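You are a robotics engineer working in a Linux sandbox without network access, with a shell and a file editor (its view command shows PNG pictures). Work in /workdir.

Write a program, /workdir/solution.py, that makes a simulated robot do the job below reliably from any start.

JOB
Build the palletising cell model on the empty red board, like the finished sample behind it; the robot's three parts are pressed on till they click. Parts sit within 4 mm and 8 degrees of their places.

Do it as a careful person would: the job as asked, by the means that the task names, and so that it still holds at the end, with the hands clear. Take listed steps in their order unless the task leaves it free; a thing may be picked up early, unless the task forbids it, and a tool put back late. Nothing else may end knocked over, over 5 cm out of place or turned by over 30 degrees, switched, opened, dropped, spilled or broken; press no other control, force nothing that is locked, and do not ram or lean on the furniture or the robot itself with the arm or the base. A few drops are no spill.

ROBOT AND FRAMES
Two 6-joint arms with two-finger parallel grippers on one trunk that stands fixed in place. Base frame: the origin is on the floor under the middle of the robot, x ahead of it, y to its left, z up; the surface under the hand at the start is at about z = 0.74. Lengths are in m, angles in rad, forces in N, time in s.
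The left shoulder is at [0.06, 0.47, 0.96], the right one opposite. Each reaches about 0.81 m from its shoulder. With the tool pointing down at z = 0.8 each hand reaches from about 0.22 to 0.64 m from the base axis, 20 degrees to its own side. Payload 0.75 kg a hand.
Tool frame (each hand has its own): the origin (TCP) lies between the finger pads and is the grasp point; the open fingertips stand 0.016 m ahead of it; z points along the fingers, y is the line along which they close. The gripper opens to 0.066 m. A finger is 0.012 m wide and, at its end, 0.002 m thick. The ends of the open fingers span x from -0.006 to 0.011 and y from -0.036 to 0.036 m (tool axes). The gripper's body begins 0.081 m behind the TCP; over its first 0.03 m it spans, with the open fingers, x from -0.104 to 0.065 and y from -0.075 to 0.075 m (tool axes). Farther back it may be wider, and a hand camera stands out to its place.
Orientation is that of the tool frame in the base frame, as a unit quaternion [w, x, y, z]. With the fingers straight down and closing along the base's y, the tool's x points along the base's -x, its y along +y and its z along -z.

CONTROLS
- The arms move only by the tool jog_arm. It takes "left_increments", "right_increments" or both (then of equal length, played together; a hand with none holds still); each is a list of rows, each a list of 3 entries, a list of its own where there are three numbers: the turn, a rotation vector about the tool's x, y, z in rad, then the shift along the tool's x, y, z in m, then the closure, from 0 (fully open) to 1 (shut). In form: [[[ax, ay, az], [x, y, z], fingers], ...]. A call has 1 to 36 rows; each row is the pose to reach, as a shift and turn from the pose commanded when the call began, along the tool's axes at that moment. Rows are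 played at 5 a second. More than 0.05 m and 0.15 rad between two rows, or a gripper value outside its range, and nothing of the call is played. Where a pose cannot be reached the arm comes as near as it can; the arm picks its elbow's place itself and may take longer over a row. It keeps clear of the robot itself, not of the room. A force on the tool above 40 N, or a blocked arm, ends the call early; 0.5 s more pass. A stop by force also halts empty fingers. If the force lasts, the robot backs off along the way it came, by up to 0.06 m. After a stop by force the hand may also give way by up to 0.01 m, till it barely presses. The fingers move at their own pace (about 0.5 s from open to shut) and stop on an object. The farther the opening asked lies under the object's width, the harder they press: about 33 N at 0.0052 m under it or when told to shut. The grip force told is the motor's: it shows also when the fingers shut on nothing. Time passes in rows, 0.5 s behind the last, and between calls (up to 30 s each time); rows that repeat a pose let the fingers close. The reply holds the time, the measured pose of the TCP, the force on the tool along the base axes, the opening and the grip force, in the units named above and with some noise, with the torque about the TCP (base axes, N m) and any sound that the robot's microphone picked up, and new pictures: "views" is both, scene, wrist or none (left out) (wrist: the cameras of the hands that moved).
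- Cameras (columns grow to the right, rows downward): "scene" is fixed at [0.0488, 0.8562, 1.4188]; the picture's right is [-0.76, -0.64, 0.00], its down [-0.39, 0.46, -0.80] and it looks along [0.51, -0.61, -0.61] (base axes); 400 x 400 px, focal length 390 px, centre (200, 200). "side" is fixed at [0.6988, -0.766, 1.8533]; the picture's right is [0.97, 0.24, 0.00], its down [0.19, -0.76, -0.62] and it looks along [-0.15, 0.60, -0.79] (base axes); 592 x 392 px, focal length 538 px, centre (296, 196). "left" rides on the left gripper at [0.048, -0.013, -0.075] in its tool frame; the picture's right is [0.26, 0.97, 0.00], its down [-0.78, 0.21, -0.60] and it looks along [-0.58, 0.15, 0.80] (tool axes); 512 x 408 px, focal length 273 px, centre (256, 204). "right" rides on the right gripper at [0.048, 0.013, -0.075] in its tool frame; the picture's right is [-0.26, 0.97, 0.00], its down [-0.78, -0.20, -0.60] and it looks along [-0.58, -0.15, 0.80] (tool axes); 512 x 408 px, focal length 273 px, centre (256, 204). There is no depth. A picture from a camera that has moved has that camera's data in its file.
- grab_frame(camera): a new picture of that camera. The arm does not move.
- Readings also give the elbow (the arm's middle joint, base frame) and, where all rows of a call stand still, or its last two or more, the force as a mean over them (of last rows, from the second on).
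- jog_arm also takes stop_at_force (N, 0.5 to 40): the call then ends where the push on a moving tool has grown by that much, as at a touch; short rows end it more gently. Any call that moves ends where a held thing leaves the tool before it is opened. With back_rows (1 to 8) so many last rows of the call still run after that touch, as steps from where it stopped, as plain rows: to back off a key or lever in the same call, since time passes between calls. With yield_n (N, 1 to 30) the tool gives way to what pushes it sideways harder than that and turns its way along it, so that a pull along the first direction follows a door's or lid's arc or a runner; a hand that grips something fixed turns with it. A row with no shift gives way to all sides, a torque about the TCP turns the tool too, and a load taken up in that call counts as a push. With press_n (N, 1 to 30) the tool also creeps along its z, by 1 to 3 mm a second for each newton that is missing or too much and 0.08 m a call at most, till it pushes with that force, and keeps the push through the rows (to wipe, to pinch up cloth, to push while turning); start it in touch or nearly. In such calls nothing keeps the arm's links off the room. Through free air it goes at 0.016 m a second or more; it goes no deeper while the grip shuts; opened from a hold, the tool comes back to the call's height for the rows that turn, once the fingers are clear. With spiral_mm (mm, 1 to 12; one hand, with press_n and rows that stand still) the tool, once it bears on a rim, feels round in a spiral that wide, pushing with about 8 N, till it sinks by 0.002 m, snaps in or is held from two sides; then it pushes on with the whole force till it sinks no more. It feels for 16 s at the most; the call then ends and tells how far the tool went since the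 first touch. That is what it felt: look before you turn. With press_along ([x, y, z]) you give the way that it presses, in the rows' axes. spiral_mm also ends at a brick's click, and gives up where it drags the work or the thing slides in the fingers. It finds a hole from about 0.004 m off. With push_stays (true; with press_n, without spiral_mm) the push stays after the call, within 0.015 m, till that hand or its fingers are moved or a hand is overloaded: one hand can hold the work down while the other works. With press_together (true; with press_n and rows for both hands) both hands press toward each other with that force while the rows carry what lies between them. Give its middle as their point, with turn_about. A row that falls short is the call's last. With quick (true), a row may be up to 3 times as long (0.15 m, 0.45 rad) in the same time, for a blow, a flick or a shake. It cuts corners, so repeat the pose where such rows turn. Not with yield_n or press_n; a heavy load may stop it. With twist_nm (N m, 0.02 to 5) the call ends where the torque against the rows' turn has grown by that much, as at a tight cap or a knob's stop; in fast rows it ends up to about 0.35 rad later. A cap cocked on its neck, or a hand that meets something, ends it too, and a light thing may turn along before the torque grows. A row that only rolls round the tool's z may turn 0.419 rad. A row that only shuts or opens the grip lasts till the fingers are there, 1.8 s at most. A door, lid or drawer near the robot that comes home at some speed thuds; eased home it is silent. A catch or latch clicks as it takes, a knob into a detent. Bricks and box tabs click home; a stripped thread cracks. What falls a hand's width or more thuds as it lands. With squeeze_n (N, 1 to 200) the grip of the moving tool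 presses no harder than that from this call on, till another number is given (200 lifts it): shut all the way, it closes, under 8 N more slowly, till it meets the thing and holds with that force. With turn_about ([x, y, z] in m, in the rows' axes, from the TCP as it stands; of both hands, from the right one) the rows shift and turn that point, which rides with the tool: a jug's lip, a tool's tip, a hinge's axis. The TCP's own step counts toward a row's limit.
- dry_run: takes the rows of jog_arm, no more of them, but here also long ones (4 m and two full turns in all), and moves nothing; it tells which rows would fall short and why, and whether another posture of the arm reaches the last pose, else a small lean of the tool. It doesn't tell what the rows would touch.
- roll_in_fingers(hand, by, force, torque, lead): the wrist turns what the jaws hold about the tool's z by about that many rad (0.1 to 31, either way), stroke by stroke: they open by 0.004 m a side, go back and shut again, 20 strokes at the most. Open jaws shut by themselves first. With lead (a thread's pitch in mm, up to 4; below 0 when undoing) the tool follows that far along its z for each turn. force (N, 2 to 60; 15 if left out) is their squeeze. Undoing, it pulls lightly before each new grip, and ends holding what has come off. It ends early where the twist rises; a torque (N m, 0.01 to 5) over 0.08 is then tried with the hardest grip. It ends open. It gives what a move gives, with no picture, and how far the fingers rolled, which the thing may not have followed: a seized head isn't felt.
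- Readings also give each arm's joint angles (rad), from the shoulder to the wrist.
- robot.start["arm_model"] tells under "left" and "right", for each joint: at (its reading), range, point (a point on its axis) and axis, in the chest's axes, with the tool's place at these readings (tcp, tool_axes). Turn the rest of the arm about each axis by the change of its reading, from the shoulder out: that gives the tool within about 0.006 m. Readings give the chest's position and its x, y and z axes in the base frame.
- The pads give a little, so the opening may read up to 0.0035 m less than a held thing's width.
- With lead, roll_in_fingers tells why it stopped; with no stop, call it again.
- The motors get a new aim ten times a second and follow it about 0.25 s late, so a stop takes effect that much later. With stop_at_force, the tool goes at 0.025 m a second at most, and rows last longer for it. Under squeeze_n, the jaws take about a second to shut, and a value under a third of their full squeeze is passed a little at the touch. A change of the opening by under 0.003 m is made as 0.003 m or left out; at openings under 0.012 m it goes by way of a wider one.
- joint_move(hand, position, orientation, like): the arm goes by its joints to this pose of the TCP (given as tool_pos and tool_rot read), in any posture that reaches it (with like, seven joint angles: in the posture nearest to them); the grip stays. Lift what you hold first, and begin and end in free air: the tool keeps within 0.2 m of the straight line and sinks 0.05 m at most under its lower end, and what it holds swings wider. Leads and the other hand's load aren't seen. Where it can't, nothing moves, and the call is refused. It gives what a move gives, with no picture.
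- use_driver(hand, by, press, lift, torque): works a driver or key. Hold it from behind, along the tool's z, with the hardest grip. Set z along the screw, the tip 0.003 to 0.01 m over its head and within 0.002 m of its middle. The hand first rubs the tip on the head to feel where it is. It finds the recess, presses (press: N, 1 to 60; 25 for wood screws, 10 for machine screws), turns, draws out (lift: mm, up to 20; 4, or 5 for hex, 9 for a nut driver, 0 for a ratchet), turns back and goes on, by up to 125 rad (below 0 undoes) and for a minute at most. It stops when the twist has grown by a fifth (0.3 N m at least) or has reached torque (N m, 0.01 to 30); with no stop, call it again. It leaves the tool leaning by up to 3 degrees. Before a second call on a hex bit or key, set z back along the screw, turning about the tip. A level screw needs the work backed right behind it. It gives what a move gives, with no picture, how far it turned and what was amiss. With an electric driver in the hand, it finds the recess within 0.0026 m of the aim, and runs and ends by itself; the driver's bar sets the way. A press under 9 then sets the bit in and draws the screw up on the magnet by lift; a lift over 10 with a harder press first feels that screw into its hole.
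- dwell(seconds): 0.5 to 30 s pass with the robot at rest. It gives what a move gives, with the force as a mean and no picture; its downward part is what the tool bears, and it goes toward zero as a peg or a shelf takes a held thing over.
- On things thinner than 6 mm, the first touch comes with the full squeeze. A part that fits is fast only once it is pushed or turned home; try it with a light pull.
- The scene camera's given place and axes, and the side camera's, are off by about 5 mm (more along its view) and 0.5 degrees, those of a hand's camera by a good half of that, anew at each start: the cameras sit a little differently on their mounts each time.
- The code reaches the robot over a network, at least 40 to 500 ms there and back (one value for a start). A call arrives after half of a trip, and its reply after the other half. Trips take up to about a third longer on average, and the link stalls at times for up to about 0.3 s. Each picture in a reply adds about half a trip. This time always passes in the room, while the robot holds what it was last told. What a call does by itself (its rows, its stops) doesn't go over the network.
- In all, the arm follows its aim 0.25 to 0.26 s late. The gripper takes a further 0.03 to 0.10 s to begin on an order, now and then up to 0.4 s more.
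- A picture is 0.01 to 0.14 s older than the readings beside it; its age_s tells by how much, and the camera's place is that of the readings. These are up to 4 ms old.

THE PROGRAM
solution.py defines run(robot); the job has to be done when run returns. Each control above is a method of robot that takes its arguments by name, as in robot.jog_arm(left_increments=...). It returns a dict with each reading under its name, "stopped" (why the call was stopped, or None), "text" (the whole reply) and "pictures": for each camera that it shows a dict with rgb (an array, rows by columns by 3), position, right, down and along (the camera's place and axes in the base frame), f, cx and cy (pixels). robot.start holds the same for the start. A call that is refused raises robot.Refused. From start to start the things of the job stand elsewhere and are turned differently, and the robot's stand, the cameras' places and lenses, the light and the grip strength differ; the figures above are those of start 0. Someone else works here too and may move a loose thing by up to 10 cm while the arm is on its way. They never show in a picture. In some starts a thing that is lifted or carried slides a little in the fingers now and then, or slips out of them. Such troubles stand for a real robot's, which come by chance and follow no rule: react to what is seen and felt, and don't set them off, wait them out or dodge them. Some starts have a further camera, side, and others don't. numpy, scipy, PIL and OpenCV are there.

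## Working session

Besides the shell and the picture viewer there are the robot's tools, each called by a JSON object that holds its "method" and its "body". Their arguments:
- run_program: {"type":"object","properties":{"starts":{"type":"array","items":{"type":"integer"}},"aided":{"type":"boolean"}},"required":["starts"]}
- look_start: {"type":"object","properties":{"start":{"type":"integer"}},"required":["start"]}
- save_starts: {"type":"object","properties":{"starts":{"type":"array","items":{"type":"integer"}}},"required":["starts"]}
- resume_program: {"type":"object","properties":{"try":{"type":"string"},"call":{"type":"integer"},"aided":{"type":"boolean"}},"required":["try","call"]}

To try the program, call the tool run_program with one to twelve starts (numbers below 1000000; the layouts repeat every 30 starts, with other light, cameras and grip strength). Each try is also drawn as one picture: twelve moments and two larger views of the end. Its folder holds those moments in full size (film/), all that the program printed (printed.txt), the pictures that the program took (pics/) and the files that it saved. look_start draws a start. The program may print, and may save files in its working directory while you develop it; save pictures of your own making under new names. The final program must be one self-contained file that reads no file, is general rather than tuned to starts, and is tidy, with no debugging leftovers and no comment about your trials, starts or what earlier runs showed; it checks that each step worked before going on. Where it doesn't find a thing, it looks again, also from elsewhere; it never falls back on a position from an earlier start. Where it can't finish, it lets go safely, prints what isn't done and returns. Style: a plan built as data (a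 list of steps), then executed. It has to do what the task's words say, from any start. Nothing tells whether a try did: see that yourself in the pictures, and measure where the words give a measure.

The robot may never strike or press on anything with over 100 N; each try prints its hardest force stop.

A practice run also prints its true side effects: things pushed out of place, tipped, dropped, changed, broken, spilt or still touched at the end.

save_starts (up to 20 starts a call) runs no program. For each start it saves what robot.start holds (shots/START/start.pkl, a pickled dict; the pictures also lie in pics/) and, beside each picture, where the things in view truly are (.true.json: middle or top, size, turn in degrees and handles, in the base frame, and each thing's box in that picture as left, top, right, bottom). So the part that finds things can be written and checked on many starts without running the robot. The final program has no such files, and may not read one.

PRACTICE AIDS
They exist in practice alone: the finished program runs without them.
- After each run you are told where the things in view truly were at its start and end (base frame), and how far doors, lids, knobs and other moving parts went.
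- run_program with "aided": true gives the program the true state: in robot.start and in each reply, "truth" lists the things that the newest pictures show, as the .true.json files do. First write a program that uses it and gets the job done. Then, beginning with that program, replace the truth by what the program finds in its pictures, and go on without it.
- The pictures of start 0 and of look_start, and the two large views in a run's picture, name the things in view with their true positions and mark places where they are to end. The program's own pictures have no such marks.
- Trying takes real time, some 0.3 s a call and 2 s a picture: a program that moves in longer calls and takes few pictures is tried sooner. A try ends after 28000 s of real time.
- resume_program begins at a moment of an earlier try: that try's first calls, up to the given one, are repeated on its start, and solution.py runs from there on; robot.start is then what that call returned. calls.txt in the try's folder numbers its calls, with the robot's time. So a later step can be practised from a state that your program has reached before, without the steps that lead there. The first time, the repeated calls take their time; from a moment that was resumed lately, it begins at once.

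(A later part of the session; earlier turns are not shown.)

```bash
cd /workdir && cat src/b_vision.py src/f_belief.py dev/lab.py dev/rp.py
```

```text
# ---------------------------------------------------------------- seeing edges

TABLE_X, TABLE_Y, TABLE_Z = (0.22, 0.95), (-0.72, 0.74), 0.74
TO_TONES = np.array([[1 / 3, 1, 0], [1 / 3, -1, 1], [1 / 3, 0, -1]], np.float32)
TELLING = 1 / np.array([0.25, 0.07, 0.09], np.float32)
PAINT_TONES = np.array([np.add(lit, shaded) / 2 for lit, shaded, _ in PAINTS.values()]) * TELLING
PAINT_TONES[PAINT["table"], 0] = 0
Outline = namedtuple("Outline", "points normals contrast weight due where")
Match = namedtuple("Match", "prior pose share count info pull")


class Picture:
    """One picture, with the camera's pose as it is believed to be."""

    def __init__(self, data):
        self.rgb = np.asarray(data["rgb"], np.uint8)
        axes = np.array([data["right"], data["down"], data["along"]], float).T
        self.camera = pose(Rotation.from_matrix(axes).as_matrix(), data["position"])
        self.f = data["f"]
        self.centre = np.array([data["cx"], data["cy"]]) - 0.5
        self.size = np.array(self.rgb.shape[1::-1])

    def project(self, points):
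        p = apply(inv(self.camera), points)
        return p[..., :2] / np.maximum(p[..., 2:], 1e-3) * self.f + self.centre, p[..., 2]

    def rays(self, pixels):
        return np.c_[(pixels - self.centre) / self.f, np.ones(len(pixels))] @ self.camera[:3, :3].T

    def on_level(self, pixels, z):
        rays = self.rays(pixels)
        return self.camera[:3, 3] + rays * ((z - self.camera[2, 3]) / np.minimum(rays[:, 2:], -1e-3))

    def inside(self, pixels, margin=3):
        return ((pixels >= margin) & (pixels <= self.size - 1 - margin)).all(-1)

    def sample(self, pixels, image):
        pixels = pixels.astype(np.float32)
        return cv2.remap(image, pixels[..., 0], pixels[..., 1], cv2.INTER_LINEAR, borderMode=cv2.BORDER_REPLICATE)

    def cast(self, pixels, scene):
        """What a scene of (shape, pose) shows at these pixels: depth, paint, normal, index."""
        rays, eye = self.rays(pixels), self.camera[:3, 3]
        paint = np.where(-rays[:, 2] * 0.7 > eye[2] - TABLE_Z, PAINT["table"], PAINT["unknown"])
        depth, normal, index = np.full(len(rays), 9.0), np.tile(Z, (len(rays), 1)), np.full(len(rays), -1)
        for k, (shape, T) in enumerate(scene):
            d, p, n = shape.cast(apply(inv(T), eye), rays @ T[:3, :3])
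            hit = d < depth
            depth[hit], paint[hit], normal[hit], index[hit] = d[hit], p[hit], n[hit] @ T[:3, :3].T, k
        return depth, paint, normal, index


def outline(picture, shape, T, others, step=3.0):
    """Points on the shape's edges that show in the picture, and the change of colour due there."""
    eye = apply(inv(T), picture.camera[:3, 3])
    a, b = shape.corners[shape.ends[:, 0]], shape.corners[shape.ends[:, 1]]
    facing = (shape.sides * (eye - a)[:, None]).sum(2) > 0
    (pa, za), (pb, zb) = picture.project(apply(T, a)), picture.project(apply(T, b))
    length = np.minimum(np.linalg.norm(pb - pa, axis=1), 900)
    used = ((facing[:, 0] != facing[:, 1]) | (shape.sharp & facing[:, 0])) & (np.maximum(za, zb) > 0.02)
    counts = np.where(used & (length > 0.7), np.maximum(1, np.round(length / step)), 0).astype(int)
    edge = np.repeat(np.arange(len(a)), counts)
    t = (np.arange(len(edge)) - np.repeat(np.cumsum(counts) - counts, counts) + 0.5) / counts[edge]
    points = a[edge] + t[:, None] * (b - a)[edge]
    pixels, depth = picture.project(apply(T, points))
    along = unit(picture.project(apply(T, points + 1e-3 * (b - a)[edge]))[0] - pixels)
    keep = np.flatnonzero(picture.inside(pixels) & (depth > 0.02))
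    normals = np.c_[along[:, 1], -along[:, 0]]
    scene = [(shape, T)] + list(others)

    def both_sides(offset):
        sides = pixels[keep] + offset * np.array([-1, 1])[:, None, None] * normals[keep]
        return [v.reshape(2, len(keep), *v.shape[1:]) for v in picture.cast(sides.reshape(-1, 2), scene)]

    d, paint, n, index = both_sides(0.03)
    gap = np.abs(d - depth[keep])
    apart = (paint[0] != paint[1]) | ((n[0] * n[1]).sum(1) < math.cos(35 * DEG)) | (gap.max(0) > 6 * MM)
    real = apart & (gap.min(0) < 1.5 * MM) & (d.min(0) > depth[keep] - 1.5 * MM) & (index == 0).any(0)
    keep, paint = keep[real], paint[:, real]
    _, wide, _, index = both_sides(1.5)
    known = (wide != PAINT["unknown"]).all(0) & (wide != PAINT["finger"]).all(0)
    contrast = (PAINT_TONES[wide[1]] - PAINT_TONES[wide[0]]) * known[:, None]
    contrast[(wide == PAINT["steel"]).any(0), 0] = 0
    due = np.where(known, np.minimum(0.4 + 0.08 * np.linalg.norm(contrast, axis=1), 0.75), 0.55)
    weight = np.where(paint[0] == paint[1], 0.35, 1.0) * np.where((wide == paint).all(0), 1.0, 0.3)
    weight *= np.minimum(1, length[edge[keep]] / counts[edge[keep]] / step)
    if PAINT["finger"] not in shape.paint:
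        weight[(wide == PAINT["finger"]).any(0)] = 0
    ok = weight > 0
    keep = keep[ok]
    return Outline(points[keep], normals[keep], contrast[ok], weight[ok], due[ok], (edge[keep], t[keep]))


HUE_FIRST = np.eye(3) - 0.55 / 3


def edge_peaks(picture, pixels, normals, contrast, reach, most=4):
    """The best steps of colour across each outline point: their offsets and merits (0 to 1)."""
    t = np.arange(-reach - 1.5, reach + 1.51, 0.5)
    line = pixels[:, None] + t[None, :, None] * normals[:, None]
    side = np.c_[-normals[:, 1], normals[:, 0]][:, None]
    squared = np.square(picture.rgb, dtype=np.float32)
    profile = sum(picture.sample(line + s * side, squared) for s in (-1, 0, 1)) / 3
    step = (profile[:, 4:] + profile[:, 3:-1] - profile[:, 1:-3] - profile[:, :-4]) / 2
    level = np.sqrt(profile[:, 2:-2])
    light, change = np.linalg.norm(step @ HUE_FIRST, axis=2), step / (2 * level + 1)
    size = np.linalg.norm(change @ HUE_FIRST, axis=2)
    in_any_light = unit(contrast[:, None] + np.outer([-2, 0, 2], X))
    agree = (unit(change / (level + 12) @ TO_TONES * TELLING) @ in_any_light.swapaxes(1, 2)).max(2)
    gate = np.where(np.linalg.norm(contrast, axis=1, keepdims=True) > 2.2, np.clip(1.6 * agree, 0.03, 1), 0.75)
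    merit = gate * size ** 2 / (size ** 2 + (3 + 0.06 * level.mean(2)) ** 2)
    left, mid, right = light[:, :-2], light[:, 1:-1], light[:, 2:]
    size = size[:, 1:-1] * ((mid > left) & (mid >= right))
    merit = merit[:, 1:-1] * (size > 2.5) * np.sqrt(size / (size.max(1, keepdims=True) + 1e-6))
    offset = t[3:-3] + 0.25 * np.clip((right - left) / np.maximum(2 * mid - left - right, 1e-6), -1, 1)
    best = np.argsort(-merit, axis=1)[:, :most]
    return np.take_along_axis(offset, best, 1), np.take_along_axis(merit, best, 1)


def edge_slopes(picture, T, points, normals):
    """How far each point moves along its normal (pixels) for a twist of T."""
    world = apply(T, points)
    p = apply(inv(picture.camera), world)
    pull = np.c_[normals, -(normals * p[:, :2]).sum(1) / p[:, 2]] * (picture.f / p[:, 2:]) @ picture.camera[:3, :3].T
    return np.c_[np.cross(world - T[:3, 3], pull), pull]


def soft_choice(offsets, merits, at, sigma):
    """The offset each point is drawn to and how surely, with steps farther than sigma fading."""
    miss = offsets - at[:, None]
    w = merits * np.exp(-0.5 * (miss / sigma) ** 2)
    total = w.sum(1)
    return (w * miss).sum(1) / (total + 1e-9), total / (total + 0.15)


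def fit(picture, shape, T, cov, others, reach=12):
    """The pose at which the shape's edges lie on the picture's, given a prior pose and covariance."""
    prior, stiffness = T, np.linalg.inv(cov)
    stages = [r for r in (24, 12, 6) if r <= reach] + [3, 2]
    for r in stages:
        line = outline(picture, shape, T, others, 3.0 if r <= 3 else 5.0)
        if len(line.points) < 8:
            return Match(prior, T, 0.0, 0.0, np.zeros((6, 6)), np.zeros(6))
        origin = picture.project(apply(T, line.points))[0]
        offsets, merits = edge_peaks(picture, origin, line.normals, line.contrast, r + 1)
        trust = line.weight / max(1.0, math.sqrt(line.weight.sum() / 12))
        for sigma in np.geomspace(r / 2, r / 4, 6):
            at = ((picture.project(apply(T, line.points))[0] - origin) * line.normals).sum(1)
            miss, sure = soft_choice(offsets, merits, at, sigma)
            J = edge_slopes(picture, T, line.points, line.normals)
            w = trust * sure / (0.6 * sigma) ** 2
            info = J.T @ (w[:, None] * J)
            T = nudged(T, np.linalg.solve(info + stiffness, J.T @ (w * miss) - stiffness @ twist_between(prior, T)))
    leeway = np.hypot(0.8, 0.15 * MM * picture.f / picture.project(apply(T, line.points))[1])
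    found = (merits * np.exp(-0.5 * ((offsets - at[:, None]) / leeway[:, None]) ** 2)).max(1)
    share = np.average(np.minimum(found / line.due, 1), weights=line.weight * line.due)
    temper = np.linalg.inv(np.eye(6) + info @ model_doubt(picture, T, apply(T, line.points)))
    pull = (info + stiffness) @ twist_between(prior, T)
    return Match(prior, T, float(share), float(line.weight.sum()), temper @ info, temper @ pull)


def merit(match):
    """By how many the edge points that bear a match out outnumber those that do not."""
    return match.count * (2 * match.share - 1)


def model_doubt(picture, T, points):
    """The error that no number of edge points averages out, as the model and the blur are not exact."""
    centre = points.mean(0)
    sight = centre - picture.camera[:3, 3]
    size = max(norm(np.cross(points, unit(sight)).std(0)), 0.003)
    slip = 0.1 * MM + 0.15 * norm(sight) / picture.f
    shift = 0.7 * slip * np.array([1, 1, norm(sight) / size])
    return spread(slip / size, shift, turn_onto(Z, unit(sight)), centre - T[:3, 3])


def spread(turn, shift, axes=np.eye(3), pivot=(0, 0, 0)):
    """The covariance of a twist, from spreads about and along axes at a pivot (seen from the origin)."""
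    A = np.block([[axes, np.zeros((3, 3))], [skew(pivot) @ axes, axes]])
    return A @ np.diag(np.r_[np.ones(3) * turn, np.ones(3) * shift] ** 2) @ A.T


# ---------------------------------------------------------------- what is believed, and how surely

def both(R):
    return np.kron(np.eye(2), R)


def lever(offset):
    """Takes a twist about one point to the same twist about a point at that offset."""
    return np.block([[np.eye(3), np.zeros((3, 3))], [-skew(offset), np.eye(3)]])


class Belief:
    """One Kalman filter over the errors of both arms, the cameras and all things."""

    def __init__(self):
        self.members, self.sizes, self.cov = [], [], np.zeros((0, 0))

    def slot(self, member):
        k = self.members.index(member)
        return sum(self.sizes[:k]) + np.arange(self.sizes[k])

    def add(self, member, cov):
        self.members.append(member)
        self.sizes.append(len(cov))
        self.cov = block_diag(self.cov, cov)

    def remove(self, member):
        rows, k = self.slot(member), self.members.index(member)
        self.cov = np.delete(np.delete(self.cov, rows, 0), rows, 1)
        del self.members[k], self.sizes[k]

    def columns(self, member, block):
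        A = np.zeros((len(block), len(self.cov)))
        A[:, self.slot(member)] = block
        return A

    def doubt(self, A):
        return A @ self.cov @ A.T

    def learn(self, A, info, pull):
        """Takes in a measurement of A @ errors, given as information matrix and vector."""
        gain = self.cov @ A.T
        temper = np.linalg.inv(np.eye(len(A)) + info @ A @ gain)
        self.cov -= gain @ temper @ info @ gain.T
        self.cov = (self.cov + self.cov.T) / 2
        for member, change in zip(self.members, np.split(gain @ temper @ pull, np.cumsum(self.sizes))):
            member.correct(change)


class Frame:
    """A pose in the belief. It rides with its parent (a hand or another frame), if it has one."""

    def __init__(self, belief, T, cov, parent=None):
        self.belief, self.parent = belief, parent
        self.move_to(T)
        belief.add(self, both(T[:3, :3]).T @ cov @ both(T[:3, :3]))

    @property
    def pose(self):
        return self.parent.pose @ self.local if self.parent else self.local

    def correct(self, change):
        self.local = self.local @ pose(rot(change[:3]), change[3:])

    def slopes(self):
        T = self.pose
        return self.belief.columns(self, both(T[:3, :3])) + slopes_at(self.parent, T[:3, 3])

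    def attach(self, parent):
        """From now on it rides with that parent."""
        T, rows, cov = self.pose, self.belief.slot(self), self.belief.cov
        A = both(T[:3, :3]).T @ (self.slopes() - slopes_at(parent, T[:3, 3]))
        cov[rows] = A @ cov
        cov[:, rows] = cov @ A.T
        self.parent = parent
        self.move_to(T)

    def loosen(self, cov):
        """It may have moved by that much."""
        rows, R = self.belief.slot(self), both(self.pose[:3, :3])
        self.belief.cov[np.ix_(rows, rows)] += R.T @ cov @ R

    def turn(self, T):
        """It is the same pose, but counted in axes that are turned by T."""
        rows, cov, A = self.belief.slot(self), self.belief.cov, both(T[:3, :3]).T
        cov[rows] = A @ cov[rows]
        cov[:, rows] = cov[:, rows] @ A.T
        self.local = self.local @ T

    def move_to(self, T):
        self.local = inv(self.parent.pose) @ T if self.parent else T

    def put(self, T, cov, parent=None):
        """Forgets where it was."""
        self.belief.remove(self)
        Frame.__init__(self, self.belief, T, cov, parent)


def slopes_at(frame, point):
    """How a point that rides with the frame twists for each error in the belief."""
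    return lever(point - frame.pose[:3, 3]) @ frame.slopes() if frame else 0.0


class Calibration:
    """How the hand truly lies, given the joint readings.

    Its state: joint offsets, flex under the arm's weight, a twist of the whole arm,
    a twist of the hand, and a remainder that holds only near the last posture.
    """
    SPREAD = np.r_[[0.022] * 6, 0, 0.002, 0.004, 0.015, 0.01, 0.02, [0.035] * 3, [0.01] * 3,
                   [0.008] * 3, [0.002] * 3, [0.004] * 3, [0.001] * 3]
    REMAINDER = slice(24, 30)

    def __init__(self, belief, side):
        self.belief, self.side, self.pivot = belief, side, np.array([0.4, -0.2 * side, 0.9])
        self.state = np.zeros(30)
        belief.add(self, np.diag(self.SPREAD ** 2))

    def correct(self, change):
        self.state += change

    def frames(self):
        s = self.state
        return nudged(pose(p=self.pivot), s[12:18]) @ pose(p=-self.pivot), pose(rot(s[18:21]), s[21:24])

    def tool(self, q):
        s, (whole, hand) = self.state, self.frames()
        bent = q + s[:6] + s[6:12] * weight_torques(links(self.side, q))
        return nudged(whole @ links(self.side, bent).tool @ hand, s[self.REMAINDER])

    def slopes(self, q):
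        chain = links(self.side, q)
        J, R, whole = jacobian(chain), chain.tool[:3, :3], lever(chain.tool[:3, 3] - self.pivot)
        return self.belief.columns(self, np.hstack([J, J * weight_torques(chain), whole, both(R), np.eye(6)]))

    def postures(self, T):
        """Roughly the joint readings that put the tool at the poses T."""
        whole, hand = self.frames()
        typical = self.state[:6] + self.state[6:12] * [0, 9, 5, 0, 0.2, 0]
        return solve_joints(self.side, inv(whole) @ T @ inv(hand)) - typical

    def joints(self, T, q):
        """From the readings q to those that put the tool at T close by; at a joint's limit the tool leans instead."""
        weight = np.r_[[0.1] * 3, [1] * 3]
        low, high = JOINT_LOW + 0.025, JOINT_HIGH - 0.025
        low[2] = ELBOW_OFFSET - self.state[2] + 0.2
        for _ in range(4):
            J, miss = jacobian(links(self.side, q)) * weight[:, None], twist_between(self.tool(q), T) * weight
            step, free = np.zeros(6), np.ones(6, bool)
            while free.any():
                step[free] = np.linalg.solve(J.T[free] @ J[:, free] + 1e-5 * np.eye(free.sum()),
                                             J.T[free] @ (miss - J[:, ~free] @ step[~free]))
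                allowed = np.clip(step, low - q, high - q)
                if (allowed == step).all():
                    break
                first = np.argmin(np.where(allowed == step, np.inf, np.abs(allowed) / (np.abs(step) + 1e-9)))
                step[first], free[first] = allowed[first], False
            q = q + step * min(1.0, 0.3 / (np.abs(step).max() + 1e-9))
        return q

    def moved_by(self, distance):
        keep = math.exp(-distance / 0.6)
        rows, cov = self.belief.slot(self)[self.REMAINDER], self.belief.cov
        self.state[self.REMAINDER] *= keep
        cov[rows] *= keep
        cov[:, rows] *= keep
        cov[rows, rows] += (1.03 - keep ** 2) * self.SPREAD[self.REMAINDER] ** 2

import pickle,time,traceback
SC=np.r_[[1/DEG]*3,[1000]*3]
np.set_printoptions(precision=1,suppress=True,linewidth=200)
T0=time.time();LOG=open('log.txt','w');ST={'n':0,'v':0,'t':0,'d':0}
def say(*a):print(f"[{ST['n']} {ST['t']:.0f}s c{time.process_time():.0f} w{time.time()-T0:.0f}]"+' '*ST['d'],*a,file=LOG,flush=True)
def extra(r):return [l for l in r['text'].split('\n') if l and not l.startswith(('left_','right_','chest','time_s','taken','stops so far','left joints allow','right joints allow'))]
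class Rec:
    def __init__(s,robot):s.robot=robot;s.start=robot.start;s.Refused=robot.Refused
    def __getattr__(s,name):
        if name.startswith('__'):raise AttributeError(name)
        def f(**k):
            ST['n']+=1
            try:r=getattr(s.robot,name)(**k)
            except s.Refused as e:say('REFUSED',name,e,k if name=='joint_move' else '');raise
            ST['t']=r.get('time_s',ST['t'])
            if extra(r) and name!='grab_frame':say('TEXT',name,extra(r))
            if r.get('truth'):ST['truth']=r['truth']
            return r
        return f
def brief(x):
    if isinstance(x,Thing):return f'{x.kind.name}@{x.middle*1000}'
    if isinstance(x,Arm):return x.name
    if isinstance(x,Hold):return f'{x.arm.name} pad{apply(x.tool,PAD)*1000} z{x.tool[:3,2]} w{x.width*1000:.0f} c{x.cost:.1f}'
    if isinstance(x,Pass):return f'pass at {x.giver_pose[:3,3]*1000} to {brief(x.taker)}'
    if isinstance(x,Step):return x.name
    return ''
def traced(cls,name,show=lambda r:r):
    old=getattr(cls,name)
    def f(self,*a,**k):
        say('>',name,*[b for b in map(brief,a) if b]);ST['d']+=1
        try:r=old(self,*a,**k)
        except Exception as e:ST['d']-=1;say('!',name,repr(e));raise
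        ST['d']-=1
        if r is not None:say('<',name,show(r))
        return r
    setattr(cls,name,f)
for c,n in((Hands,'pick'),(Hands,'hand_over'),(Hands,'put'),(Hands,'press'),(Scout,'inspect'),(Scout,'hunt'),(Scout,'relocate'),(Builder,'recover'),(Builder,'audit'),(Scout,'confirm'),(Hands,'ease'),(Arm,'move_joints')):traced(c,n)
traced(Builder,'ordered',lambda r:[s.name for s in r])
traced(Builder,'next_pick',lambda r:(r[0].name,brief(r[1]),round(r[2].cost,1),type(r[2].then).__name__))
def patch(cls):
    def deco(f):
        old=getattr(cls,f.__name__);setattr(cls,f.__name__,lambda self,*a,**k:f(old,self,*a,**k))
    return deco
def dump(w,v):
    p=v.picture;im=(255*(p.rgb[...,::-1]/255.)**.7).astype(np.uint8);im=cv2.resize(im,None,fx=2,fy=2,interpolation=cv2.INTER_CUBIC)
    for t in v.tried:
        if t.known:
            L=outline(p,t.kind.shape,t.pose,w.around(t,v),5)
            if len(L.points):
                for q in (p.project(apply(t.pose,L.points))[0]+.5)*2-.5:cv2.circle(im,(int(round(q[0]*8)),int(round(q[1]*8))),8,(0,255,0),-1,cv2.LINE_AA,3)
    cv2.putText(im,f'v{v.n}',(5,25),0,.8,(255,255,255),2);cv2.imwrite(f'v{v.n:03d}.jpg',im,[1,80])
@patch(World)
def look(old,w,arm):
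    v=old(w,arm);ST['v']+=1;v.n=ST['v'];v.tried=[];v.call=ST['n']
    pickle.dump(dict(png=cv2.imencode(".png",v.picture.rgb)[1],call=v.call,arm=arm.name,camera=v.pose,f=v.picture.f,things=[(t.kind.name,t.pose,t.known,getattr(t.parent,'name',None),w.belief.doubt(w.slopes_in(v,t))) for t in w.things],hands=[(a.pose,a.width) for a in w.arms]),open(f'v{v.n:03d}.pkl','wb'))
    return v
@patch(World)
def match(old,w,*a,**k):
    m=old(w,*a,**k);ST['m'].append(m);return m
@patch(World)
def sight(old,w,t,v,*a,**k):
    ST['m']=[];T=inv(v.pose)@t.pose;r=old(w,t,v,*a,**k)
    if ST['m'] and ST.get('surveyed') and r is not None:
        m=ST['m'];v.tried.append(t);R=both(v.pose[:3,:3]);say(f'v{v.n} {v.arm.name[0]} {t.kind.name} {r} {m[0].share:.2f}'+(f'/{max(x.share for x in m[1:]):.2f}' if m[1:] else ''),f'n{m[0].count:.0f}',R@twist_between(T,inv(v.pose)@t.pose)*SC,(t.evidence-t.evidence[0])[1:] if len(t.evidence)>1 else '');dump(w,v)
    return r
def colour_evidence(picture, shape, poses, others):
    """For poses that look much alike: how well the pixels in which they differ go with each."""
    corners = picture.project(np.vstack([apply(T, shape.corners) for T in poses]))[0]
    low, high = np.maximum(corners.min(0) - 8, 1), np.minimum(corners.max(0) + 8, picture.size - 2)
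    step = max(1, int((high - low).max() / 90))
    grid = np.stack(np.meshgrid(*[np.arange(int(a), int(b), step) for a, b in zip(low, high)]), -1).reshape(-1, 2)
    if not len(grid):
        return np.zeros(len(poses))
    paints = np.array([picture.cast(grid.astype(float), [(shape, T)] + others)[1] for T in poses])
    telling = (paints != paints[0]).any(0) & (paints != PAINT["unknown"]).all(0) & (paints != PAINT["finger"]).all(0)
    return likeness(picture)[paints[:, telling], grid[telling, 1], grid[telling, 0]].sum(1) * step / 255

@patch(World)
def learn(old,w,t,v,m):
    old(w,t,v,m)
    if len(t.evidence)>1:
        P=[t.pose@u for u in t.kind.look_alikes];a=w.around(t,v);c=colour_evidence(v.picture,t.kind.shape,P,a)
        e=np.array([merit(fit(v.picture,t.kind.shape,T,spread(0.3*DEG,0.3*MM),a,3)) for T in P]);say(f'way v{v.n}',t.kind.name,'edge',(e-e[0])[1:],'col',(c-c[0])[1:])
@patch(World)
def examine(old,w,*a):
    f=old(w,*a);w.finds.append(f);return f
@patch(World)
def search(old,w,t,vs,*a,**k):
    w.finds=[];r=old(w,t,vs,*a,**k);say('search',t.kind.name,r,[round(f.quality,2) for f in w.finds],brief(t) if r else '',[v.n for v in vs][-1]);return r
@patch(Scout)
def survey(old,s):
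    old(s);ST['surveyed']=1;w=s.world
    pickle.dump(([(t.kind.name,t.pose) for t in w.things if t.known],[a.calibration.state for a in w.arms]),open('lay.pkl','wb'))
@patch(Hands)
def lower(old,h,t,pl):
    a=t.parent;o=lambda:(t.pose-pl.goal())[:3,3]*1000;b=o();d=norm(h.doubt(t,pl))*1000;tw=twist_between(pl.goal(),t.pose)[:3]/DEG;r=old(h,t,pl)
    say('lower',t.kind.name,f'sunk {r*1000:.1f}/{pl.depth*1000:.0f} doubt {d:.2f}','from',b,'to',o(),'turn',tw,'tilt',round(math.degrees(math.acos(-a.pose[2,2]))));return r
@patch(Place)
def holds(old,pl,t,*a):
    r=old(pl,t,*a);say('holds',t.kind.name,r,twist_between(pl.goal(),t.pose)*SC);return r
@patch(Hands)
def take(old,h,a,t,p):
    say('take width',round(a.width*1000,1),'pad off',a.pose[:3,:3].T@(apply(t.pose,p)-apply(a.pose,PAD))*1000,'tilt',round(math.degrees(math.acos(-a.pose[2,2]))));old(h,a,t,p)
@patch(Arm)
def push(old,a,q,point,force,*r):
    T=a.pose;x=old(a,q,point,force,*r)
    if norm(force):say('push',force,'read',a.force,'moved',twist_between(T,a.pose)*SC)
    return x
class Pk(pickle.Pickler):
    def persistent_id(s,o):
        if isinstance(o,type) and globals().get(o.__name__) is o:return('g',o.__name__)
        if isinstance(o,Kind):return('k',o.name)
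        if isinstance(o,Rec):return('r',)
        if isinstance(o,Backdrop):return('n',)
        if o is BODY:return('g','BODY')
def keep(b):
    with open(f's{ST["n"]:04d}.pkl','wb') as f:Pk(f).dump(b)
@patch(Builder)
def recover(old,b):keep(b);old(b)
@patch(Builder)
def ordered(old,b,p):keep(b);return old(b,p)
@patch(Builder)
def build(old,b,p):
    try:old(b,p)
    finally:keep(b)
_run=run
def run(robot):
    try:_run(Rec(robot))
    except Exception:say(traceback.format_exc());print('CRASH',traceback.format_exc()[-200:])
    finally:
        import resource;say('END',resource.getrusage(0).ru_maxrss//1024,'MB')
@patch(Arm)
def glide(old,a,T,*r):
    S=a.pose;old(a,T,*r);m=(apply(a.pose,PAD)-apply(T,PAD))*1000
    if norm(m)>3 and (len(r)<2 or r[1]) or ST.get('all'):say('MISS',a.name[0],m,'of',(apply(T,PAD)-apply(S,PAD))*1000,'F',a.force,'lag',a.lag_state[:3].T.ravel()*1000)
# replay of an unlogged run's pictures with the calibration of a logged run on the same start
exec(open('/workdir/dev/core.py').read())
import json,os
def piclist(run):
    return sorted([f[:-4] for f in glob.glob(f'/workdir/runs/{run}/pics/*.png') if ('left' in f or 'right' in f) and '/000_' not in f],key=lambda f:int(os.path.basename(f).split('_')[0]))
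def loadpic(f):
    d=json.load(open(f+'.json'));d['rgb']=cv2.imread(f+'.png')[...,::-1].copy();return Picture(d)
def view_of(w,f):
    p=loadpic(f);arm=w.arms[f.endswith('right')];T=p.camera@inv(nominal_mount(arm.side));q=solve_joints(arm.side,T)
    ok=((q>JOINT_LOW-.05)&(q<JOINT_HIGH+.05)).all(1);q=q[ok][0] if ok.any() else q[0]
    arm.set_reading(T,q,0.3e-3,0.01);arm.width=0.066
    w.views.append(View(p,w.cameras[arm],w.arms))
    if len(w.views)>10:w.belief.remove(w.views.pop(0))
    return w.views[-1]
```

```bash
cd /workdir && cat src/g_arm.py src/d_models.py dev/core.py; sed -n 150,251p src/a_geom.py
```

```text
# ---------------------------------------------------------------- moving an arm

SAG = np.array([0, -2.7, -1.0, -10, -5.5, -15]) * 1e-3
PLAY = np.array([2.8, 5.5, 0.5, 2.5, 3.0, 3.5]) * 1e-3
PLAY_UNDER_LOAD = np.array([0, 1.5, 1.1, 0, 0, 0]) * 1e-3
AIM_NOISE = np.array([1.3, 2.0, 3.5, 2.0, 3.0, 2.0]) * 1e-3
STIFFNESS = np.array([150, 230, 260, 45, 130, 10])
EMPTY, SAFE_BEND = 0.0025, 0.45
PAD = np.array([0.003, 0.0, 0.008])
WORTH_MOVING = np.array([0.5, 0.8, 1.2, 1.5, 1.5, 2.5]) * 1e-3


def joint_line(start, goal, step):
    return np.linspace(start, goal, int(np.abs(goal - start) @ [1, 1, 0.8, 0.4, 0.4, 0.3] / step) + 2)[1:]


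class Arm:
    """One arm. Poses are where the tool truly is; joint play and sag are allowed for."""

    def __init__(self, robot, name, belief):
        self.robot, self.name, self.side = robot, name, SIDES[name]
        self.calibration = Calibration(belief, self.side)
        self.q, self.other, self.clicked, self.adrift, self.mishaps = None, None, False, False, []
        self.lag_state, self.lag_cov = np.zeros((6, 2)), np.tile(np.eye(2) * 0.003 ** 2, (6, 1, 1))
        self.read(robot.start)
        self.closure = 1 - min(self.width / FULL_OPENING, 1.0)
        self.aim = self.q + self.lag(self.q, 0)

    def read(self, reply):
        seven = reply[self.name + "_joint angles"]
        w, x, y, z = reply[self.name + "_tool_rot"]
        self.width, self.force = reply[self.name + "_width"], np.array(reply[self.name + "_contact_force"])
        self.set_reading(pose(Rotation.from_quat([x, y, z, w]).as_matrix(), reply[self.name + "_tool_pos"]),
                         np.delete(seven, 2), 0.9e-3, 0.6e-3)

    def set_reading(self, T, q, turn_noise, joint_noise):
        weight = np.r_[[1 / turn_noise] * 3, [1 / 0.12e-3] * 3]
        chain = links(self.side, q)
        J = jacobian(chain) * weight[:, None]
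        q = q + np.linalg.solve(J.T @ J + np.eye(6) / joint_noise ** 2, J.T @ (weight * twist_between(chain.tool, T)))
        travelled = 0.0 if self.q is None else np.abs(q - self.q) @ [1, 1, 1, 0.5, 0.5, 0.3]
        if travelled > 0.005:
            self.calibration.moved_by(travelled)
            self.lag_cov += np.eye(2) * 0.002 ** 2 * min(1, travelled / 0.3)
        self.q = q

    @property
    def pose(self):
        return self.calibration.tool(self.q)

    @property
    def span(self):
        """The width of what the fingers hold, as the pads give a little."""
        return self.width + 0.0012

    def slopes(self):
        return self.calibration.slopes(self.q)

    def lag(self, q, heading):
        """How far the command has to lead each joint that moves the given way (0: rests mid-play)."""
        torque = weight_torques(links(self.side, q))
        play = PLAY + PLAY_UNDER_LOAD * np.abs(torque) + self.lag_state[:, 1]
        return SAG * torque + self.lag_state[:, 0] + heading * np.maximum(play, 0.001)

    def learn_lag(self, lead, heading):
        surprise = lead - self.lag(self.q, heading)
        for j in np.flatnonzero(heading):
            h = np.array([1, heading[j]])
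            gain = self.lag_cov[j] @ h / (h @ self.lag_cov[j] @ h + AIM_NOISE[j] ** 2)
            self.lag_state[j] += gain * np.clip(surprise[j], -0.01, 0.01)
            self.lag_cov[j] += np.eye(2) * 0.0003 ** 2 - np.outer(gain, h @ self.lag_cov[j])

    def swing(self, goal):
        """Goes straight by the joints to those readings."""
        heading = np.where(np.abs(goal - self.q) > 0.05, np.sign(goal - self.q), 0)
        aim = np.clip(goal + self.lag(goal, heading), JOINT_LOW + 0.005, JOINT_HIGH - 0.005)
        if self.adrift or min(self.q[4] * np.sign(aim[4]), abs(aim[4])) < 0.12:
            self.move_joints(aim)
        self.play([aim] * 3)

    def move_joints(self, aim):
        """Unlike rows, joint moves tell which way the wrist is to bend, and do not build on the last command."""
        for q in joint_line(self.aim, aim, 0.8):
            T = links(self.side, q).tool
            x, y, z, w = Rotation.from_matrix(T[:3, :3]).as_quat().tolist()
            try:
                reply = self.robot.joint_move(hand=self.name, position=T[:3, 3].tolist(), orientation=[w, x, y, z],
                                              like=np.insert(q, 2, 0).tolist())
            except self.robot.Refused:
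                self.play([q])
            else:
                self.adrift = False
                self.finish_move(reply, q, True)

    def finish_move(self, reply, aim, free):
        """Takes in the reply to a move; tells whether it ran to its end. If a free one did not, that is trouble."""
        self.read(reply)
        reset, short = "now the measured one" in reply["text"], "out of reach" in reply["text"]
        self.aim = self.q + self.lag(self.q, 0) if short else aim
        self.adrift |= short
        for arm in (self, self.other) if reset else ():
            arm.aim, arm.adrift = arm.q, True
        self.clicked |= "snap" in reply["text"]
        if self.closure == 1 and self.width < EMPTY:
            raise Trouble("there is nothing between the fingers")
        if free and (reply["stopped"] or short):
            raise Trouble(reply["stopped"] or "the arm did not get there")
        return not (reply["stopped"] or short)

    def play(self, aims, free=True):
        """Plays joint commands as rows, with more rows where they lie far apart; tells whether all were played."""
        rows = []
        for a, b in zip([self.aim, *aims], aims):
            span = np.abs(b - a) @ np.linalg.norm(jacobian(links(self.side, (a + b) / 2)).reshape(2, 3, 6), axis=1).T
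            rows += list(np.linspace(a, b, int(max(span / [0.14, 0.045])) + 2)[1:])
        for first in range(0, len(rows), 36):
            back, part = inv(links(self.side, self.aim).tool), rows[first:first + 36]
            steps = [back @ links(self.side, aim).tool for aim in part]
            try:
                reply = self.robot.jog_arm(**{self.name + "_increments": [
                    [rotvec(T[:3, :3]).tolist(), T[:3, 3].tolist(), self.closure] for T in steps]})
            except self.robot.Refused as refusal:
                raise Trouble(f"the robot refused a move: {refusal}") from None
            if not self.finish_move(reply, part[-1], free):
                return False
        return True

    def glide(self, target, step=0.012, free=True):
        """Moves the tool straight to the target, and then rests each joint in the middle of its play."""
        start, q, aims = self.pose, self.q, []
        span = twist_between(start, target)
        count = int(min(30, 1 + max(norm(span[3:]) / step, norm(span[:3]) / 0.07)))
        shares = np.r_[np.arange(1, count) / count, 1 - 0.2 / count, 1]
        heading, anchor = np.zeros(6), self.q
        for share in shares:
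            q = self.calibration.joints(blend(start, target, share), q)
            going = np.abs(q - anchor) > WORTH_MOVING
            heading, anchor = np.where(going, np.sign(q - anchor), heading), np.where(going, q, anchor)
            aims.append(q + self.lag(q, heading))
        self.play(aims + [aims[-1]] * 2 + [q + self.lag(q, 0)], free)
        if free:
            self.learn_lag(aims[-1] - self.q, heading)

    def settle(self, target, tolerance, focus=PAD, step=0.012):
        """Glides to the target and corrects till the readings agree, above all at the focus (tool frame)."""
        for slack in (1, 1, 1, 1.2, 1.4, 1.6, 2, 2.5):
            miss, turn = apply(target, focus) - apply(self.pose, focus), twist_between(self.pose, target)[:3]
            if norm(np.r_[miss * [1, 1, 0.6], 0.03 * turn]) < slack * tolerance:
                break
            self.glide(target, step)

    def raised(self, T, height, foot):
        """The pose T, that much higher. Where the elbow would get too straight, the hand leans back about the foot."""
        def bend(tool):
            return np.nan_to_num(self.calibration.postures(tool)[0, 2] - ELBOW_OFFSET)

        high, least = shifted(T, height * Z), min(bend(T) - 0.01, SAFE_BEND)
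        back = unit(np.cross(T[:3, 3] - shoulder(self.side), Z))
        options = (turned_about(high, apply(high, foot), lean * DEG * back) for lean in range(45))
        return next((tool for tool in options if bend(tool) > least), high)

    def come(self, target, tolerance, focus=PAD):
        """Gets straight above the target, and then comes down to it."""
        offset = apply(self.pose, focus) - apply(target, focus)
        if norm(offset[:2]) > 0.002 and offset[2] > 0.008:
            self.glide(self.raised(target, offset[2], focus))
        self.settle(target, tolerance, focus)

    def push(self, q, point, force):
        """Aims so far beyond the readings q that the hand, if it is held there, bears on the point with that force."""
        wrench = np.r_[np.cross(point - self.pose[:3, 3], force), force]
        aim = q + self.lag(q, 0) + jacobian(links(self.side, q)).T @ wrench / STIFFNESS
        return self.play([*np.linspace(self.aim, aim, 4)[1:], aim], False)

    def rest(self):
        self.finish_move(self.robot.dwell(seconds=0.5), self.aim, False)

    def grip(self, opening):
        closure = 1 - min(float(opening) / FULL_OPENING, 1.0)
        if closure != self.closure:
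            self.closure = closure
            self.play([self.aim] * 3, False)

    def look(self):
        picture = Picture(self.robot.grab_frame(camera=self.name)["pictures"][self.name])
        self.set_reading(picture.camera @ inv(nominal_mount(self.side)), self.q, 0.3e-3, 0.01)
        return picture


# ---------------------------------------------------------------- what the things look like (mm)

def at(x=0.0, y=0.0, z=0.0, yaw=0.0):
    return pose(rot_z(yaw * DEG), np.array([x, y, z]) * MM)


def moved(pieces, T):
    return [(paint, apply(T, corners * MM) / MM) for paint, corners in pieces]


def chamfered(outline, z0, z1, below, above):
    return loft((grown(outline, -below), z0), (outline, z0 + below),
                (outline, z1 - above), (grown(outline, -above), z1))


def door_mark(outline, x, z):
    return across(outline + [x, z], 0.04) - [0, 15.98, 0]


WHEEL = painted("cheese", [loft(*[(ring(r, 32), z) for r, z in (
    (17.5, 0), (19, 3.1), (20.45, 7.2), (20.75, 12.3), (20.45, 17.4), (19, 21.5), (17.5, 24.6))])])
POST = painted("black", [chamfered(ring(4.95, 16), 0, 100, 0.9, 0)])
BEACON = painted("white", [chamfered(ring(6.05, 16), 0, 70, 0.9, 0)]) + [
    (paint, prism(ring(7.5, 16), z, z + 10)) for paint, z in (("green", 70), ("amber", 80), ("red", 90))]
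PALLET = painted("black", [chamfered(oblong(56, 96), 0, 3, 0.8, 0), prism(oblong(56, 96), 11.2, 16)] + [
    box(-28, 28, y0, y1, 3, 11.2) for y0, y1 in ((-48, -32), (-8, 8), (32, 48))])
FENCE = painted("yellow", [chamfered(oblong(78, 8.9), 0, 15.9, 1.1, 0), prism(oblong(78, 8.9), 72.1, 82),
                           box(-39, -32.2, -4.45, 4.45, 15.9, 72.1), box(32.2, 39, -4.45, 4.45, 15.9, 72.1)])
CABINET = (painted("grey", [chamfered(oblong(50, 32), 0, 86, 1.3, 0.7)])
           + painted("red", [door_mark(ring(5.7, 16), 11.1, 71.85)])
           + painted("black", [door_mark(oblong(2.95, 15.5), -17.1, 54.2)]
                     + [door_mark(oblong(26, 2), 3.65, 41.4 - 4.19 * i) for i in range(6)]))
BASE = (painted("black", [chamfered(oblong(46, 46, 9), 0, 13.6, 0.6, 0.7),
                          loft((ring(20.9), 13.6), (ring(18.95), 35.1), (ring(18.1), 35.9))])
        + painted("steel", [chamfered(oblong(15.9, 15.9, 4), 35.9, 47, 0, 1)]))
UPPER_ARM = (
    painted("cream", walls(oblong(16.9, 16.9, 4.2), 7, 12.2, 0, 1, 2.9) + [
        prism(ring(19.05), 12.2, 24.1), loft((oblong(29.4, 25.4), 24.1), (oblong(25.4, 25.4), 50)),
        loft((oblong(23.7, 19.4), 50), (oblong(23, 19.4) - [9.8, 0], 101.8))])
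    + painted("black", [across(ring(10.9, 20) + [0, 40], 17.1)])
    + painted("steel", [chamfered(oblong(15.9, 12, 4), 101.8, 113, 0, 1)], (-9.8, 0)))
FOREARM = (
    painted("cream", walls(oblong(16.9, 13.2, 4.2), 5, 12.7, 0, 0.9, 2.9) + [
        across([(-13.5, 12.7), (13.4, 12.7), (28.9, 47.7), (-13.5, 43.8)], 11.1),
        across([(20, 31.5), (120, 36.7), (120, 48.8), (30, 47.8)], 7.6),
        across(ring(9, 16) + [120, 42], 9.1), prism(ring(5.5, 12) + [120, 0], 34, 42)])
    + painted("black", [across(ring(9, 20) + [0, 30.1], 14.4), box(-27.6, -10, -8.9, 8.9, 20.5, 39.8),
                        box(115.1, 124.9, -18, 18, 11.2, 15.2)])
    + painted("steel", [prism(ring(4.8, 12), 15.2, 34)], (120, 0))
    + [piece for y in (-12.6, 12.6) for piece in
       painted("red", [loft((ring(5.2, 12), 0), (ring(2, 12), 4.5))], (120, y))
       + painted("amber", [prism(ring(1.8, 8), 4.5, 11.2)], (120, y))])

DECK = 16.0
MAGAZINE, PALLET_SEAT, BASE_SEAT, CABINET_SEAT, BEACON_SEAT = (-115, -45), (98, -35), (-12, -35), (-128, 72), (138, 90)
POST_SEATS = [np.add(MAGAZINE, 27.2 * rot_z(a * DEG)[:2, 0]) for a in (90, 210, 330)]
FENCE_SEATS = [at(-40, 92, DECK), at(58, 92, DECK), at(154, 22, DECK, 90)]
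FENCE_SLOT = painted("slate", walls(oblong(78.9, 9.8), 2.9, 0, 10.1, 1.3, 2.7))
BOARD = (
    painted("black", [prism(oblong(338.8, 218.6), 0, DECK - 0.2)])
    + painted("red", [prism(oblong(338.8, 218.6), DECK - 0.2, DECK)])
    + moved(painted("slate", [prism(ring(17.9), 0, 14.3)], MAGAZINE)
            + painted("slate", walls(ring(6.5, 12), 3, 0, 14, 0.9, 1.5), BEACON_SEAT)
            + painted("slate", walls(oblong(46.9, 46.9, 9.3), 2.9, 0, 10.1, 1.3, 2.2), BASE_SEAT)
            + painted("slate", walls(oblong(56.8, 96.8), 3, 0, 5, 1.4, 2.1), PALLET_SEAT)
            + painted("slate", walls(oblong(51, 33), 2.85, 0, 10.2, 1.2, 2), CABINET_SEAT)
            + [p for seat in POST_SEATS for p in painted("slate", walls(ring(5.5, 12), 3, 0, 14.1, 0.9, 1.5), seat)],
            at(z=DECK))
    + [p for seat in FENCE_SEATS for p in moved(FENCE_SLOT, seat)])

RACK_DECK = 8.0
FENCE_RACK_SLOTS = [at(0, y, RACK_DECK) for y in (-50, 0, 50)]
FENCE_RACK = painted("slate", [prism(oblong(99.5, 149.5), 0, RACK_DECK)]) + [
    p for slot in FENCE_RACK_SLOTS for p in moved(FENCE_SLOT, slot)]
ROD_RACK_SLOTS = [at(x, 0, RACK_DECK) for x in (-72, -24, 24, 72)]
ROD_RACK = painted("slate", [prism(oblong(189, 43), 0, RACK_DECK)]) + [
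    p for slot in ROD_RACK_SLOTS for p in moved(painted("slate", walls(ring(6.9, 12), 2.3, 0, 14, 1, 1.7)), slot)]
PLINTH_HEIGHT = 70.0
PLINTH = painted("white", [prism(oblong(360, 240), -PLINTH_HEIGHT, 0)])


def finger_pieces(opening):
    blade = np.array([(x, y, 15.55) for x in (8.76, -1.18) for y in (-0.1, 1.56)]
                     + [(-27.3, 7, -58.5), (-27.3, 24, -58.5), (20.9, 5.2, -43.5), (20.9, 26.5, -43.5)])
    root = np.vstack([across(ring(11.5, 12) + [17.4, -51.8], 9) + [0, 16, 0], box(-27, 18, 9, 26, -70, -69)])
    return [("finger", (piece + [0, opening / MM / 2, 0]) * [1, side, 1])
            for side in (1, -1) for piece in (blade, root)]


HAND_BODY = painted("finger", [box(-28, 28, -76, 76, -122, -69), box(-105, -28, -24, 24, -135, -78),
                               box(28, 66, -30, 30, -125, -82), box(-40, 40, -40, 40, -215, -122)])
import glob,pickle,sys,time
for f in sorted(glob.glob('/workdir/src/[a-y]_*.py')):
    exec(compile(open(f).read(),f,'exec'),globals())
np.set_printoptions(precision=2,suppress=True,linewidth=220)
def pics(run):
    L=pickle.load(open(f'/workdir/runs/{run}/log.pkl','rb'));out=[]
    for n,k,r in L:
        if n=='grab_frame':
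            h=k['camera'];p=Picture(r['pictures'][h]);p.h=h;p.tag=r.get('tag');p.state=r.get('state');p.read=p.camera.copy();p.truth=r.get('truth');p.cmd=r.get('cmd');out.append(p)
    return out
def draw(p,items,others=(),scale=2,crop=None,gamma=0.7,step=2.0):
    im=(255*(p.rgb[...,::-1]/255.)**gamma).astype(np.uint8)
    im=cv2.resize(im,None,fx=scale,fy=scale,interpolation=cv2.INTER_CUBIC);allpx=[]
    for k,(sh,T) in enumerate(items):
        L=outline(p,sh,T,[x for j,x in enumerate(items) if j!=k]+list(others),step)
        if not len(L.points):continue
        px=(p.project(apply(T,L.points))[0]+.5)*scale-.5;allpx.append(px)
        for q,w in zip(px,L.weight):cv2.circle(im,(int(round(q[0]*8)),int(round(q[1]*8))),7,(0,255,0) if w>.5 else (255,255,0),-1,cv2.LINE_AA,3)
    if crop and allpx:
        a=np.vstack(allpx);c=((a.min(0)+a.max(0))/2).astype(int);r=crop*scale//2
        im=cv2.copyMakeBorder(im,r,r,r,r,0)[c[1]:c[1]+2*r,c[0]:c[0]+2*r].copy()
    return im
sys.path.insert(0,'/workdir/dev')
from mont import mont
class Up(pickle.Unpickler):
    def persistent_load(s,p):return globals()[p[1]] if p[0]=='g' else KINDS[p[1]] if p[0]=='k' else None
def state(run,n=None):
    f=sorted(glob.glob(f'/workdir/runs/{run}/s[0-9]*.pkl'));f=f[-1] if n is None else f[0] if n==0 else f'/workdir/runs/{run}/s{n:04d}.pkl'
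    return Up(open(f,'rb')).load()


def prism(outline, z0, z1):
    return loft((outline, z0), (outline, z1))


def across(outline, half):
    """A prism along y whose outline is given in x and z."""
    return prism(np.asarray(outline, float), -half, half)[:, [0, 2, 1]]


def box(x0, x1, y0, y1, z0, z1):
    return np.array(list(itertools.product((x0, x1), (y0, y1), (z0, z1))), float)


def walls(inner, thick, z0, z1, lead, drop):
    """The wall round a hole, as convex pieces; its mouth at z1 has a lead-in."""
    outer = grown(inner, thick)
    levels = [(inner, z0), (outer, z0), (outer, z1), (grown(inner, lead), z1),
              (inner, z1 - math.copysign(drop, z1 - z0))]
    return [loft(*[(o[[i - 1, i]], z) for o, z in levels]) for i in range(len(inner))]


def painted(paint, pieces, at=(0, 0)):
    return [(paint, p + [at[0], at[1], 0]) for p in pieces]


class Shape:
    """A union of convex pieces, each given as a paint and corners in mm."""

    def __init__(self, pieces):
        self.paint = np.array([PAINT[paint] for paint, _ in pieces])
        self.pieces = [corners * MM for _, corners in pieces]
        self.corners = np.vstack(self.pieces)
        stops = np.cumsum([len(corners) for corners in self.pieces])
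        self.slices = [slice(stop - len(corners), stop) for stop, corners in zip(stops, self.pieces)]
        planes, edges, first = [], [], 0
        for k, corners in enumerate(self.pieces):
            hull = ConvexHull(corners)
            faces = hull.equations
            alike = np.abs(faces[:, None] - faces[None]).max(2) < 1e-6
            planes.append(faces[np.unique(alike.argmax(1))])
            for f, others in enumerate(hull.neighbors):
                for corner, g in enumerate(others):
                    if g > f and not alike[f, g]:
                        ends = np.delete(hull.simplices[f], corner) + first
                        edges.append([*ends, k, *faces[f, :3], *faces[g, :3]])
            first += len(corners)
        self.planes = planes
        edges = np.array(edges)
        self.ends, self.edge_piece = edges[:, :2].astype(int), edges[:, 2].astype(int)
        self.sides = edges[:, 3:].reshape(-1, 2, 3)
        self.sharp = (self.sides[:, 0] * self.sides[:, 1]).sum(1) < math.cos(35 * DEG)
        self.low = np.array([c.min(0) for c in self.pieces])
        self.high = np.array([c.max(0) for c in self.pieces])
        self.middle = (self.corners.min(0) + self.corners.max(0)) / 2
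        self.radius = np.linalg.norm(self.corners - self.middle, axis=1).max()

    def skin(self, spacing):
        """Points all over the surface, about that far apart."""
        points = []
        for corners in self.pieces:
            for a, b, c in corners[ConvexHull(corners).simplices]:
                n = math.ceil(2 * max(norm(b - a), norm(c - a), norm(c - b)) / spacing)
                i, j = np.tril_indices(n + 1)
                points.append(a + np.outer(i - j, b - a) / n + np.outer(j, c - a) / n)
        points = np.vstack(points)
        cells = np.round(points / spacing).astype(int)
        outer_first = np.argsort(-np.linalg.norm(points - self.middle, axis=1))
        return points[outer_first[np.unique(cells[outer_first], axis=0, return_index=True)[1]]]

    def cast(self, origin, rays):
        """Where rays from origin first meet the shape: depth, paint and surface normal."""
        depth, paint, normal = np.full(len(rays), np.inf), np.zeros(len(rays), int), np.zeros_like(rays)
        to = (self.low + self.high) / 2 - origin
        reach = (to ** 2).sum(1) - ((self.high - self.low) ** 2).sum(1) / 4
        towards = unit(rays) @ to.T
        near = (reach < 0) | (towards > np.sqrt(np.maximum(reach, 0)))
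        for k in np.flatnonzero(near.any(0)):
            i, planes = np.flatnonzero(near[:, k]), self.planes[k]
            rate = rays[i] @ planes[:, :3].T + 1e-15
            t = -(planes[:, :3] @ origin + planes[:, 3]) / rate
            entering = np.where(rate < 0, t, -np.inf)
            enter = entering.max(1)
            hit = (enter > 0) & (enter < np.where(rate > 0, t, np.inf).min(1)) & (enter < depth[i])
            i = i[hit]
            depth[i], paint[i], normal[i] = enter[hit], self.paint[k], planes[entering[hit].argmax(1), :3]
        return depth, paint, normal

    def distance(self, points, limit):
        """A lower bound of each point's distance from the shape (negative inside), up to limit."""
        out = np.full(len(points), limit)
        close = np.flatnonzero(((points - self.middle) ** 2).sum(1) < (self.radius + limit) ** 2)
        points = points[close]
        for planes, low, high in zip(self.planes, self.low, self.high):
            apart = np.maximum(low - points, points - high).max(1)
            near = apart < limit
            if near.any():
                i = close[near]
                d = (points[near] @ planes[:, :3].T + planes[:, 3]).max(1)
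                out[i] = np.minimum(out[i], np.maximum(d, apart[near]))
        return out
```

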